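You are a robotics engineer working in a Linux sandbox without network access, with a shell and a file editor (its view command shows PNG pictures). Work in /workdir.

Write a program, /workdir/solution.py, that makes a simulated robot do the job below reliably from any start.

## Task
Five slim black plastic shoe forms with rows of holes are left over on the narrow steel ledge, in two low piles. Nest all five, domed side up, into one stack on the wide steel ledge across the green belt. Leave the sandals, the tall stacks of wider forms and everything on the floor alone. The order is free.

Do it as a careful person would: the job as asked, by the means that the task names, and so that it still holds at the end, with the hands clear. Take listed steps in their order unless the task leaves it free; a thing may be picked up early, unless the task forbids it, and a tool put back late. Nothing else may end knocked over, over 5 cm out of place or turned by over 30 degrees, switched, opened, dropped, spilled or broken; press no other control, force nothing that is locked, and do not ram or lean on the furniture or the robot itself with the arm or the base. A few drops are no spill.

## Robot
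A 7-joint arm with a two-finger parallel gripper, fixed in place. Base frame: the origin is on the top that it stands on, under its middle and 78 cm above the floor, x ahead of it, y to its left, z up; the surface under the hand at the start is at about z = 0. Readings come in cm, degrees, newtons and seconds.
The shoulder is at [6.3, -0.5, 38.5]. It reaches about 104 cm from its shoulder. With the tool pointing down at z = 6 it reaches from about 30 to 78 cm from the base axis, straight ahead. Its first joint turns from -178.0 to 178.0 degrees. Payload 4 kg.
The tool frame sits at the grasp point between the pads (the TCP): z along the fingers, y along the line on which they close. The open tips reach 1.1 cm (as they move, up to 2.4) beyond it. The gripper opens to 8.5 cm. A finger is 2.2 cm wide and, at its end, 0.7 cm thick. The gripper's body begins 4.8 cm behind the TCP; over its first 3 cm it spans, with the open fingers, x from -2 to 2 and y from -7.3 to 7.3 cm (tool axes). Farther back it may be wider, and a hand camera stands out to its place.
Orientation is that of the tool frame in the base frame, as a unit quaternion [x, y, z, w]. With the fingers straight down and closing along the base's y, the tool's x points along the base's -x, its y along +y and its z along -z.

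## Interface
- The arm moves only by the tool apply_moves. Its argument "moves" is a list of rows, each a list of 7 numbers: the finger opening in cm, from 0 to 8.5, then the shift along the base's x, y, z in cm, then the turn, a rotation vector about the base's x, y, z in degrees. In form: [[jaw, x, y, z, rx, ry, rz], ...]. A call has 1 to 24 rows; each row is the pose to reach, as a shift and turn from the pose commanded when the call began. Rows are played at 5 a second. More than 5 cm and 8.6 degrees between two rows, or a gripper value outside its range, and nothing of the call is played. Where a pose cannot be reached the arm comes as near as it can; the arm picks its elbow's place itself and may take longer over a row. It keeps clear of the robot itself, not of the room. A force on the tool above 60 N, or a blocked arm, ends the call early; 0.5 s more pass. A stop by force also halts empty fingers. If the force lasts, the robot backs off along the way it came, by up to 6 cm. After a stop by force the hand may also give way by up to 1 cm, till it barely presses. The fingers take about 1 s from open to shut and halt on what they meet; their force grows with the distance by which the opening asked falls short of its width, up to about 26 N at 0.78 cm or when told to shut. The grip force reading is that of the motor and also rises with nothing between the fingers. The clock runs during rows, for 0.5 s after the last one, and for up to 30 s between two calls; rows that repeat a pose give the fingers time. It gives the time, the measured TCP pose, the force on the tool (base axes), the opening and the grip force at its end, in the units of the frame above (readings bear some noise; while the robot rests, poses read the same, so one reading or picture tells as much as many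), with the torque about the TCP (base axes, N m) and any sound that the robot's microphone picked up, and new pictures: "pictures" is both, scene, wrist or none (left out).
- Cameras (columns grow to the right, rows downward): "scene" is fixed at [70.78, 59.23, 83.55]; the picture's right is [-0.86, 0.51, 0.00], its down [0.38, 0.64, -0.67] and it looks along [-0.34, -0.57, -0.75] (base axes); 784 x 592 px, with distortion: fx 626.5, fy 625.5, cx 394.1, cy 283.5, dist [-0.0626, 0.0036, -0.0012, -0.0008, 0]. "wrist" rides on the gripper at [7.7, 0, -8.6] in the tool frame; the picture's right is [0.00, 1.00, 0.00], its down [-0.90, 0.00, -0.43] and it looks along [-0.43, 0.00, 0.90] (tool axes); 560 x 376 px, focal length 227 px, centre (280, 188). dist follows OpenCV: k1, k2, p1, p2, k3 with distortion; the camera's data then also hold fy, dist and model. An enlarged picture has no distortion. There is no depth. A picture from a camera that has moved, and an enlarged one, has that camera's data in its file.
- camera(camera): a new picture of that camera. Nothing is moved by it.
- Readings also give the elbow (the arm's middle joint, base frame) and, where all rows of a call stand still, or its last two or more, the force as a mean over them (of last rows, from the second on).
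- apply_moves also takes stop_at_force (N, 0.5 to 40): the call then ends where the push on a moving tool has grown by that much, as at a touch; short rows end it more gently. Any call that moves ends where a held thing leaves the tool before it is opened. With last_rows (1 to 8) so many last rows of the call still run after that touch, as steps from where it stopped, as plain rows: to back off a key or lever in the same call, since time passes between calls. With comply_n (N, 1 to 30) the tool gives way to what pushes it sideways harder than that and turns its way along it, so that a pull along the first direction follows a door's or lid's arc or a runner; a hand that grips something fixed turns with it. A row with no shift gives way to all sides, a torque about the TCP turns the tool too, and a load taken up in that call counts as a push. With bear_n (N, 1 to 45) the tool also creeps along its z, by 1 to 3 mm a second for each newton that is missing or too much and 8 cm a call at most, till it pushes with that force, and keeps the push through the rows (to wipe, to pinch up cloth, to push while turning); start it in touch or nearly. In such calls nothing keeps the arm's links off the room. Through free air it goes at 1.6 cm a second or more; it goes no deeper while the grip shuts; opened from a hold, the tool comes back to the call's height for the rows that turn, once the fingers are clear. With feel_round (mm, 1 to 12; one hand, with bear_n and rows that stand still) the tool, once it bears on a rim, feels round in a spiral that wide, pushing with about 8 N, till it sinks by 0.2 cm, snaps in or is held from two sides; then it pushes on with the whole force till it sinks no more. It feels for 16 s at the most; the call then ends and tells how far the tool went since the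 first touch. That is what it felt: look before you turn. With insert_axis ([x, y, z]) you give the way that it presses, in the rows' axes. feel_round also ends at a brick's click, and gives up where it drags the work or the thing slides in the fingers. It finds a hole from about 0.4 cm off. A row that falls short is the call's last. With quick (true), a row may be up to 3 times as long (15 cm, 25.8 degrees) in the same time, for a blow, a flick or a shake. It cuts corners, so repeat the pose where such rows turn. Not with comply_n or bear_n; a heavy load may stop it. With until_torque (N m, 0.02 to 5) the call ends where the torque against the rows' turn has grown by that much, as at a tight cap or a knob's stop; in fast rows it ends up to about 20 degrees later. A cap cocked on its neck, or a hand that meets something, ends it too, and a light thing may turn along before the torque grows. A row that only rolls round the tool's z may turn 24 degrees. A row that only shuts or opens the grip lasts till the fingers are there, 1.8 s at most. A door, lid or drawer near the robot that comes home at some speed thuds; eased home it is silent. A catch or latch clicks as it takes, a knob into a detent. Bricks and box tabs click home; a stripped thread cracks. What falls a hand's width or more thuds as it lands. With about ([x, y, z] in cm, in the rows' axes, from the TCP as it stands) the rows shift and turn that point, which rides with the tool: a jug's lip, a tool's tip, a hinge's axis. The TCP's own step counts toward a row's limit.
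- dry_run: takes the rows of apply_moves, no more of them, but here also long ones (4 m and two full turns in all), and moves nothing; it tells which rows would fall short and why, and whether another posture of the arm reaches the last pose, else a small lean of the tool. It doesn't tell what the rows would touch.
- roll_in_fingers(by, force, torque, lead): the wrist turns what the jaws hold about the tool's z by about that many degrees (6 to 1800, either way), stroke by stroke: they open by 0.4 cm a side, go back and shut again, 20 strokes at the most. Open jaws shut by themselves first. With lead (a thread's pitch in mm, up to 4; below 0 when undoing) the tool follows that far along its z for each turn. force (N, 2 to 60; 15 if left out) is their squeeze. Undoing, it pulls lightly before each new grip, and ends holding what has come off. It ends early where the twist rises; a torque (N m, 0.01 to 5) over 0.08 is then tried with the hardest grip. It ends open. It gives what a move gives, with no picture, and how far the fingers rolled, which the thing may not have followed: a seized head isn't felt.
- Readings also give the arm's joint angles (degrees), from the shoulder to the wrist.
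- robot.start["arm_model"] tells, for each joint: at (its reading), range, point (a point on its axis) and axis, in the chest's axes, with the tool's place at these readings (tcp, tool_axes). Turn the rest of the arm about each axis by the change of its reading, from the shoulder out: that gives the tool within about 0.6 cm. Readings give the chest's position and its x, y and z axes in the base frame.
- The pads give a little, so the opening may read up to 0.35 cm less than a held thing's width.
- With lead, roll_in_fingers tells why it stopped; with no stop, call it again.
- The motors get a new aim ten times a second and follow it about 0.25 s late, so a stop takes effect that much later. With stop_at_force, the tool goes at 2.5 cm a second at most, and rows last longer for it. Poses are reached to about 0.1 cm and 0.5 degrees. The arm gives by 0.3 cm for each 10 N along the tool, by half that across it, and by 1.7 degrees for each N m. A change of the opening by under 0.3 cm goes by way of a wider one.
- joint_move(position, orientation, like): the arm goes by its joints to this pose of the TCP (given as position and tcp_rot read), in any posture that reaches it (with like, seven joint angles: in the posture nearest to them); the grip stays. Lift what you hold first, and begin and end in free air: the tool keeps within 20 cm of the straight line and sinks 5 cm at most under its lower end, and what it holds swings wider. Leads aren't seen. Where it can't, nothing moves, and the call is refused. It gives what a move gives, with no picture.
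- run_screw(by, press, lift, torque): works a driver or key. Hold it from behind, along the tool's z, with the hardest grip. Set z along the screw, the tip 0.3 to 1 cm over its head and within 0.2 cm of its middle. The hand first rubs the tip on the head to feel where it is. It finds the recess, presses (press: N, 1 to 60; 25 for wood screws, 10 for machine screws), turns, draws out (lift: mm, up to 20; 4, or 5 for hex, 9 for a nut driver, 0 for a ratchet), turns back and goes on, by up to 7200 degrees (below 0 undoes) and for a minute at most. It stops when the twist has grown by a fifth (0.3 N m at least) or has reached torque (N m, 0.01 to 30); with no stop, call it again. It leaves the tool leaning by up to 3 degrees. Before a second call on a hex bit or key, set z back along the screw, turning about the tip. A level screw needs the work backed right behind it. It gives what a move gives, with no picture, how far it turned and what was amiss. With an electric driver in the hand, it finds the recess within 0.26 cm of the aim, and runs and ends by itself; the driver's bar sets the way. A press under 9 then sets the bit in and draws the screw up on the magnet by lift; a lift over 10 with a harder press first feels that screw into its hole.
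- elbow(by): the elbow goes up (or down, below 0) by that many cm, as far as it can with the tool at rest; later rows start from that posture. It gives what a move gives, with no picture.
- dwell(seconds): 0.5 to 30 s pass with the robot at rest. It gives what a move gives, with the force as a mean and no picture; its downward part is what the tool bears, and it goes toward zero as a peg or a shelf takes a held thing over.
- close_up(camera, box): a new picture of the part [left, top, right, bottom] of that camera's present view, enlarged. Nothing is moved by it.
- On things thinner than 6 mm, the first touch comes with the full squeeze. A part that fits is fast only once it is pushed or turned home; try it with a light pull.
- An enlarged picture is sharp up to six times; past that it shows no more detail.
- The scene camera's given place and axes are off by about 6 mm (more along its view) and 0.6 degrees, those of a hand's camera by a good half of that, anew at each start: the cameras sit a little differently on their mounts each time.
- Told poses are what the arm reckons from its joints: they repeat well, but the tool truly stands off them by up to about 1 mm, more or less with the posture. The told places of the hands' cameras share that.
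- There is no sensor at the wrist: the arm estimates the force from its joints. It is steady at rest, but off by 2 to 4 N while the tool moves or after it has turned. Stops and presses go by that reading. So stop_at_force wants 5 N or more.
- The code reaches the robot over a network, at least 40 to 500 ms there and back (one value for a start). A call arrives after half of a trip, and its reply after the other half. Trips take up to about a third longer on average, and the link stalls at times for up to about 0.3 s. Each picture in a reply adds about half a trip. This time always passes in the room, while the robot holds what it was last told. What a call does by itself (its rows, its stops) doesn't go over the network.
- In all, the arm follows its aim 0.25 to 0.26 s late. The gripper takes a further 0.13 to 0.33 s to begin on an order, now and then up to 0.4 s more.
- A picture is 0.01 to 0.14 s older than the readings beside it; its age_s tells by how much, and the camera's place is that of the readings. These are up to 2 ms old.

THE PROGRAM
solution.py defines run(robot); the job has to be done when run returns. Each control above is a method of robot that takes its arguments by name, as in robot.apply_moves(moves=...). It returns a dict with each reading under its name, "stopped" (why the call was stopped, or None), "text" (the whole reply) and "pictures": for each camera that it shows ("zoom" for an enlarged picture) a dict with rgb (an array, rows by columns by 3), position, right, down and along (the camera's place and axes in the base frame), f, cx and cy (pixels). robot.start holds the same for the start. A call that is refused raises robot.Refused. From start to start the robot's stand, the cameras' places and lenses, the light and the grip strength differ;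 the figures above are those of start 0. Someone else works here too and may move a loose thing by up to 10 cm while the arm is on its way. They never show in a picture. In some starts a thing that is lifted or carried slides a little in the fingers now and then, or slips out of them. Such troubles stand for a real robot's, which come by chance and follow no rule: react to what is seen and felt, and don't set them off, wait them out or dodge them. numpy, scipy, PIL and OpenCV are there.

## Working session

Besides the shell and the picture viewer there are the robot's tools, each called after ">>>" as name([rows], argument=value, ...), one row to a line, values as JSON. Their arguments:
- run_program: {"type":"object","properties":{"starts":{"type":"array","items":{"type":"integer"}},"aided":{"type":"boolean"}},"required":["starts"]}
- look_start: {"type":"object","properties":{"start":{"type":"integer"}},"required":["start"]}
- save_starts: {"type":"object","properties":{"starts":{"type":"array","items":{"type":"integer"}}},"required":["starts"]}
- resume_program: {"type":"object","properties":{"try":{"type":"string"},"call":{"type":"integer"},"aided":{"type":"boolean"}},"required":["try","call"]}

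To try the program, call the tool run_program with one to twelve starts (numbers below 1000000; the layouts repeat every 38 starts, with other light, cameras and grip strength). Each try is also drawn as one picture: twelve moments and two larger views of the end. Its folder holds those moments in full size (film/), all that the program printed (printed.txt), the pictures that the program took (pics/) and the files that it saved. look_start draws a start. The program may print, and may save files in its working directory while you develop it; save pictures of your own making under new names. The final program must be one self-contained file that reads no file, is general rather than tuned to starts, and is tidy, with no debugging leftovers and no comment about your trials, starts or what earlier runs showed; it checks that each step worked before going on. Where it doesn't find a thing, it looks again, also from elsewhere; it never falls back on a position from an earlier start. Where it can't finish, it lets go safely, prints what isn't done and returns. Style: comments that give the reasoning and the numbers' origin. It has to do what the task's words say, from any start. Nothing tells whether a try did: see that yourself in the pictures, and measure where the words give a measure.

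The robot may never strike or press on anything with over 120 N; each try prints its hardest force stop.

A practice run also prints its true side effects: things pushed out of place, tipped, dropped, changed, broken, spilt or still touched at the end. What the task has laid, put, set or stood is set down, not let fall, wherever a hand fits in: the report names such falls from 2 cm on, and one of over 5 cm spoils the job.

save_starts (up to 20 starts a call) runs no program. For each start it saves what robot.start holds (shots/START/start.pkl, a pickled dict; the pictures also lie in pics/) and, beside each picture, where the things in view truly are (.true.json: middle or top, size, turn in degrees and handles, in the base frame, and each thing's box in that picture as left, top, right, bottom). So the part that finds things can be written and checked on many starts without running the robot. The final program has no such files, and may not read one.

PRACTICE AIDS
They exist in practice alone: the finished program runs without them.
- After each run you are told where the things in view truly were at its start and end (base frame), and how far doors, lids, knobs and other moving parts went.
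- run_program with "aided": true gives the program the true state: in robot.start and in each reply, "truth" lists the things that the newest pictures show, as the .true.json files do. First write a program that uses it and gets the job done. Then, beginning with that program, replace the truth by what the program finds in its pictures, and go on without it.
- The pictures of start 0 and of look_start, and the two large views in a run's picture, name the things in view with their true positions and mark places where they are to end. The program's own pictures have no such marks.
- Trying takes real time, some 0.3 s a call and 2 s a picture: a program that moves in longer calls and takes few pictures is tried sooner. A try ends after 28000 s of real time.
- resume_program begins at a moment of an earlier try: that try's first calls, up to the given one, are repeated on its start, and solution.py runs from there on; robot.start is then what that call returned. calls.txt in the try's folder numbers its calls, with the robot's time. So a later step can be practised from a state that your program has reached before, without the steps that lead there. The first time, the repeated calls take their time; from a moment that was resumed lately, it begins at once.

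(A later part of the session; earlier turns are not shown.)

>>> run_program(starts=[137,138,139,140,141])

```text
start 137: the program ran to its end; ended at 509 s after 220 calls; force stops 0; side effects: none; picture: runs/039_start137/film.png
truly, at the start (base frame, cm): slim shoe form middle [77.6, 1.8, 3.6], turned 33.0 degrees; wide steel ledge top [8.8, 12.4, 0.0], turned 45.0 degrees; slim shoe form middle [77.6, 1.9, 2.9], turned 33.0 degrees; slim shoe form middle [77.6, 1.9, 2.3], turned 33.0 degrees; slim shoe form middle [63.6, -14.9, 3.0], turned 92.0 degrees; slim shoe form middle [63.6, -14.9, 2.3], turned 92.0 degrees; sandal strap middle [45.5, 2.1, 5.7], turned to -0.0 degrees (shut 0.0, open 125.0); sandal strap middle [58.3, 17.7, 5.7], turned to -0.0 degrees (shut 0.0, open 125.0); sandal strap middle [38.9, -6.1, 5.7], turned to -0.0 degrees (shut 0.0, open 125.0); sandal middle [47.1, 0.9, 3.5], turned 43.0 degrees; sandal middle [59.8, 16.4, 3.5], turned 43.0 degrees; sandal middle [39.5, -7.9, 3.5], turned 26.0 degrees; sandal strap middle [68.2, 25.9, 5.7], turned to -0.0 degrees (shut 0.0, open 125.0); wide shoe form middle [50.6, -25.2, 14.0], turned 46.0 degrees; wide shoe form middle [50.7, -25.3, 13.4], turned 46.0 degrees; wide shoe form middle [50.7, -25.4, 12.8], turned 46.0 degrees
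truly, at the end (base frame, cm): slim shoe form middle [44.4, 47.1, 2.3], turned 142.0 degrees; wide steel ledge top [8.8, 12.4, 0.0], turned 45.0 degrees; slim shoe form middle [44.4, 47.0, 2.9], turned 142.0 degrees; slim shoe form middle [44.3, 47.0, 3.5], turned 142.0 degrees; slim shoe form middle [44.3, 47.0, 4.1], turned 142.0 degrees; slim shoe form middle [44.3, 46.9, 4.7], turned 142.0 degrees; sandal strap middle [68.2, 25.9, 5.7], turned to -0.0 degrees (shut 0.0, open 125.0); sandal strap middle [58.3, 17.7, 5.7], turned to -0.0 degrees (shut 0.0, open 125.0); sandal middle [68.9, 24.1, 3.5], turned 28.0 degrees; sandal middle [59.8, 16.4, 3.5], turned 43.0 degrees
truly, parts that move: sandal strap turns from 0 (shut) to 125 (open) degrees: -0 at the start, -0 to -0 on the way, -0 at the end; sandal strap turns from 0 (shut) to 125 (open) degrees: -0 at the start, -0 to -0 on the way, -0 at the end; sandal strap turns from 0 (shut) to 125 (open) degrees: -0 at the start, -0 to -0 on the way, -0 at the end; sandal strap turns from 0 (shut) to 125 (open) degrees: -0 at the start, -0 to -0 on the way, -0 at the end; sandal strap turns from 0 (shut) to 125 (open) degrees: -0 at the start, -0 to -0 on the way, -0 at the end; sandal strap turns from 0 (shut) to 125 (open) degrees: -0 at the start, -0 to -0 on the way, -0 at the end; sandal strap turns from 0 (shut) to 125 (open) degrees: -0 at the start, -0 to -0 on the way, -0 at the end
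A form slipped out of the fingers.
A form slid in the fingers.
A form slipped out of the fingers.
Done: all 5 forms are nested on the wide ledge.

start 138: the program ran to its end; ended at 453 s after 175 calls; force stops 0; side effects: none; picture: runs/039_start138/film.png
truly, at the start (base frame, cm): slim shoe form middle [74.1, -1.7, 3.6], turned 33.0 degrees; slim shoe form middle [74.1, -1.7, 2.9], turned 33.0 degrees; slim shoe form middle [74.0, -1.7, 2.3], turned 33.0 degrees; slim shoe form middle [60.1, -18.5, 3.0], turned 92.0 degrees; slim shoe form middle [60.0, -18.5, 2.3], turned 92.0 degrees; sandal strap middle [54.7, 14.1, 5.7], turned to -0.0 degrees (shut 0.0, open 125.0); sandal strap middle [64.6, 22.4, 5.7], turned to -0.0 degrees (shut 0.0, open 125.0); sandal middle [56.3, 12.9, 3.5], turned 43.0 degrees; sandal middle [65.3, 20.5, 3.5], turned 28.0 degrees; sandal strap middle [42.0, -1.4, 5.7], turned to -0.0 degrees (shut 0.0, open 125.0)
truly, at the end (base frame, cm): slim shoe form middle [43.9, 46.7, 2.3], turned 141.0 degrees; wide steel ledge top [5.3, 8.8, 0.0], turned 45.0 degrees; slim shoe form middle [43.7, 46.5, 2.9], turned 141.0 degrees; slim shoe form middle [43.7, 46.5, 3.5], turned 141.0 degrees; slim shoe form middle [43.6, 46.5, 4.1], turned 141.0 degrees; slim shoe form middle [43.4, 46.2, 4.6], turned 141.0 degrees
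truly, parts that move: sandal strap turns from 0 (shut) to 125 (open) degrees: -0 at the start, -0 to -0 on the way, -0 at the end; sandal strap turns from 0 (shut) to 125 (open) degrees: -0 at the start, -0 to -0 on the way, -0 at the end; sandal strap turns from 0 (shut) to 125 (open) degrees: -0 at the start, -0 to -0 on the way, -0 at the end; sandal strap turns from 0 (shut) to 125 (open) degrees: -0 at the start, -0 to -0 on the way, -0 at the end; sandal strap turns from 0 (shut) to 125 (open) degrees: -0 at the start, -0 to -0 on the way, -0 at the end; sandal strap turns from 0 (shut) to 125 (open) degrees: -0 at the start, -0 to -0 on the way, -0 at the end; sandal strap turns from 0 (shut) to 125 (open) degrees: -0 at the start, -0 to -0 on the way, -0 at the end
The stack needs a second look.
Done: all 5 forms are nested on the wide ledge.

start 139: the program ran to its end; ended at 439 s after 164 calls; force stops 0; side effects: none; picture: runs/039_start139/film.png
truly, at the start (base frame, cm): slim shoe form middle [42.6, 40.6, 3.6], turned -147.0 degrees; wide steel ledge top [111.4, 30.1, 0.0], turned -135.0 degrees; slim shoe form middle [42.6, 40.6, 2.9], turned -147.0 degrees; slim shoe form middle [42.6, 40.5, 2.3], turned -147.0 degrees; slim shoe form middle [56.6, 57.4, 3.0], turned -88.0 degrees; slim shoe form middle [56.6, 57.4, 2.3], turned -88.0 degrees; sandal strap middle [52.1, 16.5, 5.7], turned to -0.0 degrees (shut 0.0, open 125.0); sandal strap middle [61.9, 24.8, 5.7], turned to -0.0 degrees (shut 0.0, open 125.0); sandal middle [51.3, 18.4, 3.5], turned -152.0 degrees; sandal middle [60.4, 26.0, 3.5], turned -137.0 degrees; sandal strap middle [32.3, -5.2, 5.7], turned to -0.0 degrees (shut 0.0, open 125.0); sandal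 middle [30.6, -4.2, 3.5], turned -131.0 degrees; sandal strap middle [74.7, 40.3, 5.7], turned to -0.0 degrees (shut 0.0, open 125.0); sandal middle [73.1, 41.5, 3.5], turned -137.0 degrees
truly, at the end (base frame, cm): slim shoe form middle [66.3, -10.0, 2.3], turned 80.0 degrees; slim shoe form middle [66.2, -10.0, 2.9], turned 80.0 degrees; slim shoe form middle [66.1, -10.0, 3.5], turned 80.0 degrees; slim shoe form middle [66.1, -10.0, 4.1], turned 80.0 degrees; slim shoe form middle [66.2, -10.0, 4.7], turned 80.0 degrees; sandal strap middle [52.1, 16.5, 5.7], turned to -0.0 degrees (shut 0.0, open 125.0); sandal middle [51.3, 18.4, 3.5], turned -152.0 degrees; sandal strap middle [32.3, -5.2, 5.7], turned to -0.0 degrees (shut 0.0, open 125.0); sandal strap middle [61.9, 24.8, 5.7], turned to -0.0 degrees (shut 0.0, open 125.0); sandal middle [30.6, -4.2, 3.5], turned -131.0 degrees; sandal middle [60.4, 26.0, 3.5], turned -137.0 degrees; emergency stop middle [44.8, -44.9, 10.0], slid to 0.0 (shut 0.0, open 0.8); direction switch middle [37.8, -41.8, 8.5], turned to 0.0 degrees (shut 0.0, open 90.0); sandal strap middle [23.2, -13.7, 5.7], turned to -0.0 degrees (shut 0.0, open 125.0)
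truly, parts that move: sandal strap turns from 0 (shut) to 125 (open) degrees: -0 at the start, -0 to -0 on the way, -0 at the end; sandal strap turns from 0 (shut) to 125 (open) degrees: -0 at the start, -0 to -0 on the way, -0 at the end; sandal strap turns from 0 (shut) to 125 (open) degrees: -0 at the start, -0 to -0 on the way, -0 at the end; sandal strap turns from 0 (shut) to 125 (open) degrees: -0 at the start, -0 to -0 on the way, -0 at the end; sandal strap turns from 0 (shut) to 125 (open) degrees: -0 at the start, -0 to -0 on the way, -0 at the end; emergency stop slides from 0 (shut) to 8 (open) mm: 0 at the start, 0 to 0 on the way, 0 at the end; direction switch turns from 0 (shut) to 90 (open) degrees: 0 at the start, 0 to 0 on the way, 0 at the end; speed dial turns from 0 (shut) to 100 (open) degrees: 50 at the start, 50 to 50 on the way, 50 at the end
Done: all 5 forms are nested on the wide ledge.

start 140: the program ran to its end; ended at 754 s after 292 calls; force stops 0; side effects: none; picture: runs/039_start140/film.png
truly, at the start (base frame, cm): slim shoe form middle [77.6, 1.8, 3.6], turned 33.0 degrees; wide steel ledge top [8.8, 12.4, 0.0], turned 45.0 degrees; slim shoe form middle [77.6, 1.9, 2.9], turned 33.0 degrees; slim shoe form middle [77.6, 1.9, 2.3], turned 33.0 degrees; slim shoe form middle [63.6, -14.9, 3.0], turned 92.0 degrees; slim shoe form middle [63.6, -14.9, 2.3], turned 92.0 degrees; wide shoe form middle [44.3, -32.9, 13.4], turned 45.0 degrees; wide shoe form middle [44.4, -33.0, 12.8], turned 45.0 degrees; wide shoe form middle [44.4, -33.0, 12.2], turned 45.0 degrees; wide shoe form middle [44.5, -33.1, 11.6], turned 45.0 degrees; wide shoe form middle [44.5, -33.1, 11.1], turned 45.0 degrees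; wide shoe form middle [44.6, -33.2, 10.5], turned 45.0 degrees; wide shoe form middle [50.6, -25.2, 14.0], turned 46.0 degrees; wide shoe form middle [44.7, -33.3, 9.9], turned 45.0 degrees; wide shoe form middle [50.7, -25.3, 13.4], turned 46.0 degrees; wide shoe form middle [44.7, -33.3, 9.3], turned 45.0 degrees
truly, at the end (base frame, cm): slim shoe form middle [43.9, 47.8, 2.3], turned 142.0 degrees; wide steel ledge top [8.8, 12.4, 0.0], turned 45.0 degrees; slim shoe form middle [43.7, 47.6, 2.9], turned 142.0 degrees; slim shoe form middle [43.7, 47.6, 3.5], turned 142.0 degrees; slim shoe form middle [43.7, 47.6, 4.1], turned 142.0 degrees; slim shoe form middle [43.7, 47.5, 4.7], turned 142.0 degrees; sandal strap middle [68.2, 25.9, 5.7], turned to -0.0 degrees (shut 0.0, open 125.0); sandal strap middle [58.3, 17.7, 5.7], turned to -0.0 degrees (shut 0.0, open 125.0); sandal middle [68.9, 24.1, 3.5], turned 28.0 degrees; sandal middle [59.8, 16.4, 3.5], turned 43.0 degrees
truly, parts that move: sandal strap turns from 0 (shut) to 125 (open) degrees: -0 at the start, -0 to -0 on the way, -0 at the end; sandal strap turns from 0 (shut) to 125 (open) degrees: -0 at the start, -0 to -0 on the way, -0 at the end; sandal strap turns from 0 (shut) to 125 (open) degrees: -0 at the start, -0 to -0 on the way, -0 at the end; sandal strap turns from 0 (shut) to 125 (open) degrees: -0 at the start, -0 to -0 on the way, -0 at the end; sandal strap turns from 0 (shut) to 125 (open) degrees: -0 at the start, -0 to -0 on the way, -0 at the end; sandal strap turns from 0 (shut) to 125 (open) degrees: -0 at the start, -0 to -0 on the way, -0 at the end; sandal strap turns from 0 (shut) to 125 (open) degrees: -0 at the start, -0 to -0 on the way, -0 at the end
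A form was held up or out of line.
A form slipped out of the fingers.
A form slipped out of the fingers.
A form slipped out of the fingers.
A form slipped out of the fingers.
A form slipped out of the fingers.
Done: all 5 forms are nested on the wide ledge.

start 141: the program ran to its end; ended at 625 s after 253 calls; force stops 0; side effects: none; picture: runs/039_start141/film.png
truly, at the start (base frame, cm): slim shoe form middle [74.1, -1.7, 3.6], turned 33.0 degrees; slim shoe form middle [74.1, -1.7, 2.9], turned 33.0 degrees; slim shoe form middle [74.0, -1.7, 2.3], turned 33.0 degrees; slim shoe form middle [60.1, -18.5, 3.0], turned 92.0 degrees; slim shoe form middle [60.0, -18.5, 2.3], turned 92.0 degrees; wide shoe form middle [40.8, -36.4, 13.4], turned 45.0 degrees; wide shoe form middle [40.8, -36.5, 12.8], turned 45.0 degrees; wide shoe form middle [40.9, -36.5, 12.2], turned 45.0 degrees; wide shoe form middle [41.0, -36.6, 11.6], turned 45.0 degrees; wide shoe form middle [41.0, -36.6, 11.1], turned 45.0 degrees; wide shoe form middle [41.1, -36.7, 10.5], turned 45.0 degrees; wide shoe form middle [41.2, -36.8, 9.9], turned 45.0 degrees; wide shoe form middle [41.2, -36.8, 9.3], turned 45.0 degrees; wide shoe form middle [41.3, -36.9, 8.7], turned 45.0 degrees; wide shoe form middle [47.1, -28.8, 14.0], turned 46.0 degrees; wide shoe form middle [47.1, -28.8, 13.4], turned 46.0 degrees
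truly, at the end (base frame, cm): slim shoe form middle [43.1, 46.8, 2.3], turned 145.0 degrees; slim shoe form middle [43.1, 46.8, 2.9], turned 145.0 degrees; slim shoe form middle [43.1, 46.8, 3.5], turned 145.0 degrees; slim shoe form middle [43.1, 46.8, 4.1], turned 145.0 degrees; slim shoe form middle [43.1, 46.8, 4.7], turned 145.0 degrees; sandal strap middle [64.6, 22.4, 5.7], turned to -0.0 degrees (shut 0.0, open 125.0); sandal strap middle [54.7, 14.1, 5.7], turned to -0.0 degrees (shut 0.0, open 125.0); sandal middle [65.3, 20.5, 3.5], turned 28.0 degrees; sandal middle [56.3, 12.9, 3.5], turned 43.0 degrees; sandal strap middle [84.4, 44.1, 5.7], turned to -0.0 degrees (shut 0.0, open 125.0)
truly, parts that move: sandal strap turns from 0 (shut) to 125 (open) degrees: -0 at the start, -0 to -0 on the way, -0 at the end; sandal strap turns from 0 (shut) to 125 (open) degrees: -0 at the start, -0 to -0 on the way, -0 at the end; sandal strap turns from 0 (shut) to 125 (open) degrees: -0 at the start, -0 to -0 on the way, -0 at the end; sandal strap turns from 0 (shut) to 125 (open) degrees: -0 at the start, -0 to -0 on the way, -0 at the end; sandal strap turns from 0 (shut) to 125 (open) degrees: -0 at the start, -0 to -0 on the way, -0 at the end; sandal strap turns from 0 (shut) to 125 (open) degrees: -0 at the start, -0 to -0 on the way, -0 at the end; sandal strap turns from 0 (shut) to 125 (open) degrees: -0 at the start, -0 to -0 on the way, -0 at the end
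A form was held up or out of line.
A form slid in the fingers.
A form slid in the fingers.
A form slid in the fingers.
Done: all 5 forms are nested on the wide ledge.
```

```bash
cd /workdir && md5sum solution.py && wc -l solution.py && python3 -m py_compile solution.py && ls runs | tail -12 && ls runs/039_start138 2>/dev/null && grep -nE "open\(|pickle|truth|imread|imwrite|np\.load|np\.save" solution.py | head
```

```text
c2a8190c7a709b9540e399172cb1f7e8  solution.py
1425 solution.py
036_start129
037_start129
038_start132
038_start133
038_start134
038_start135
038_start136
039_start137
039_start138
039_start139
039_start140
039_start141
calls.txt
film
film.png
pics
printed.txt
solution.py
```

View /workdir/runs/039_start138/film.png

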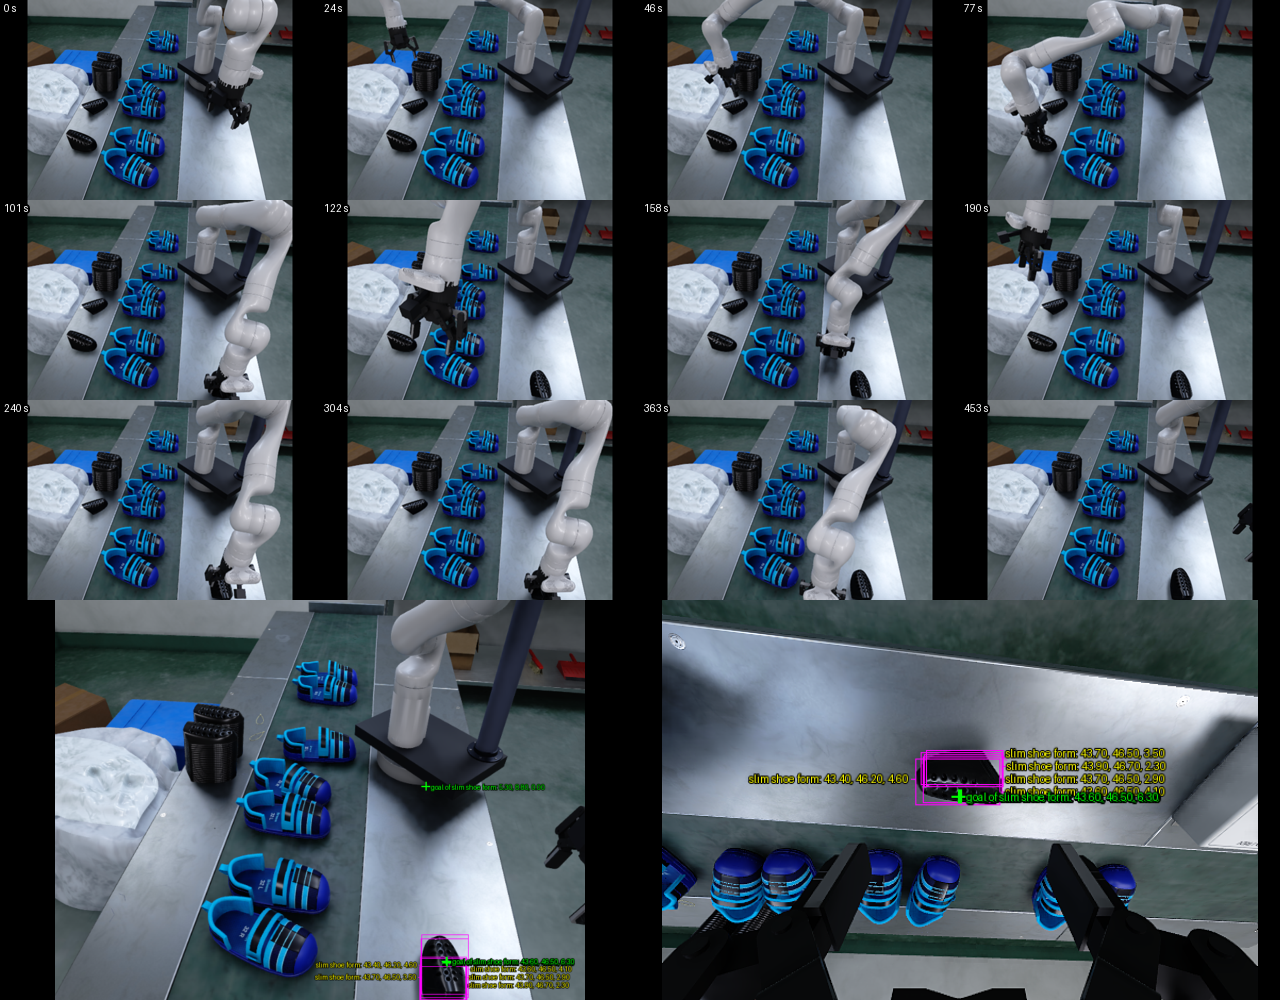

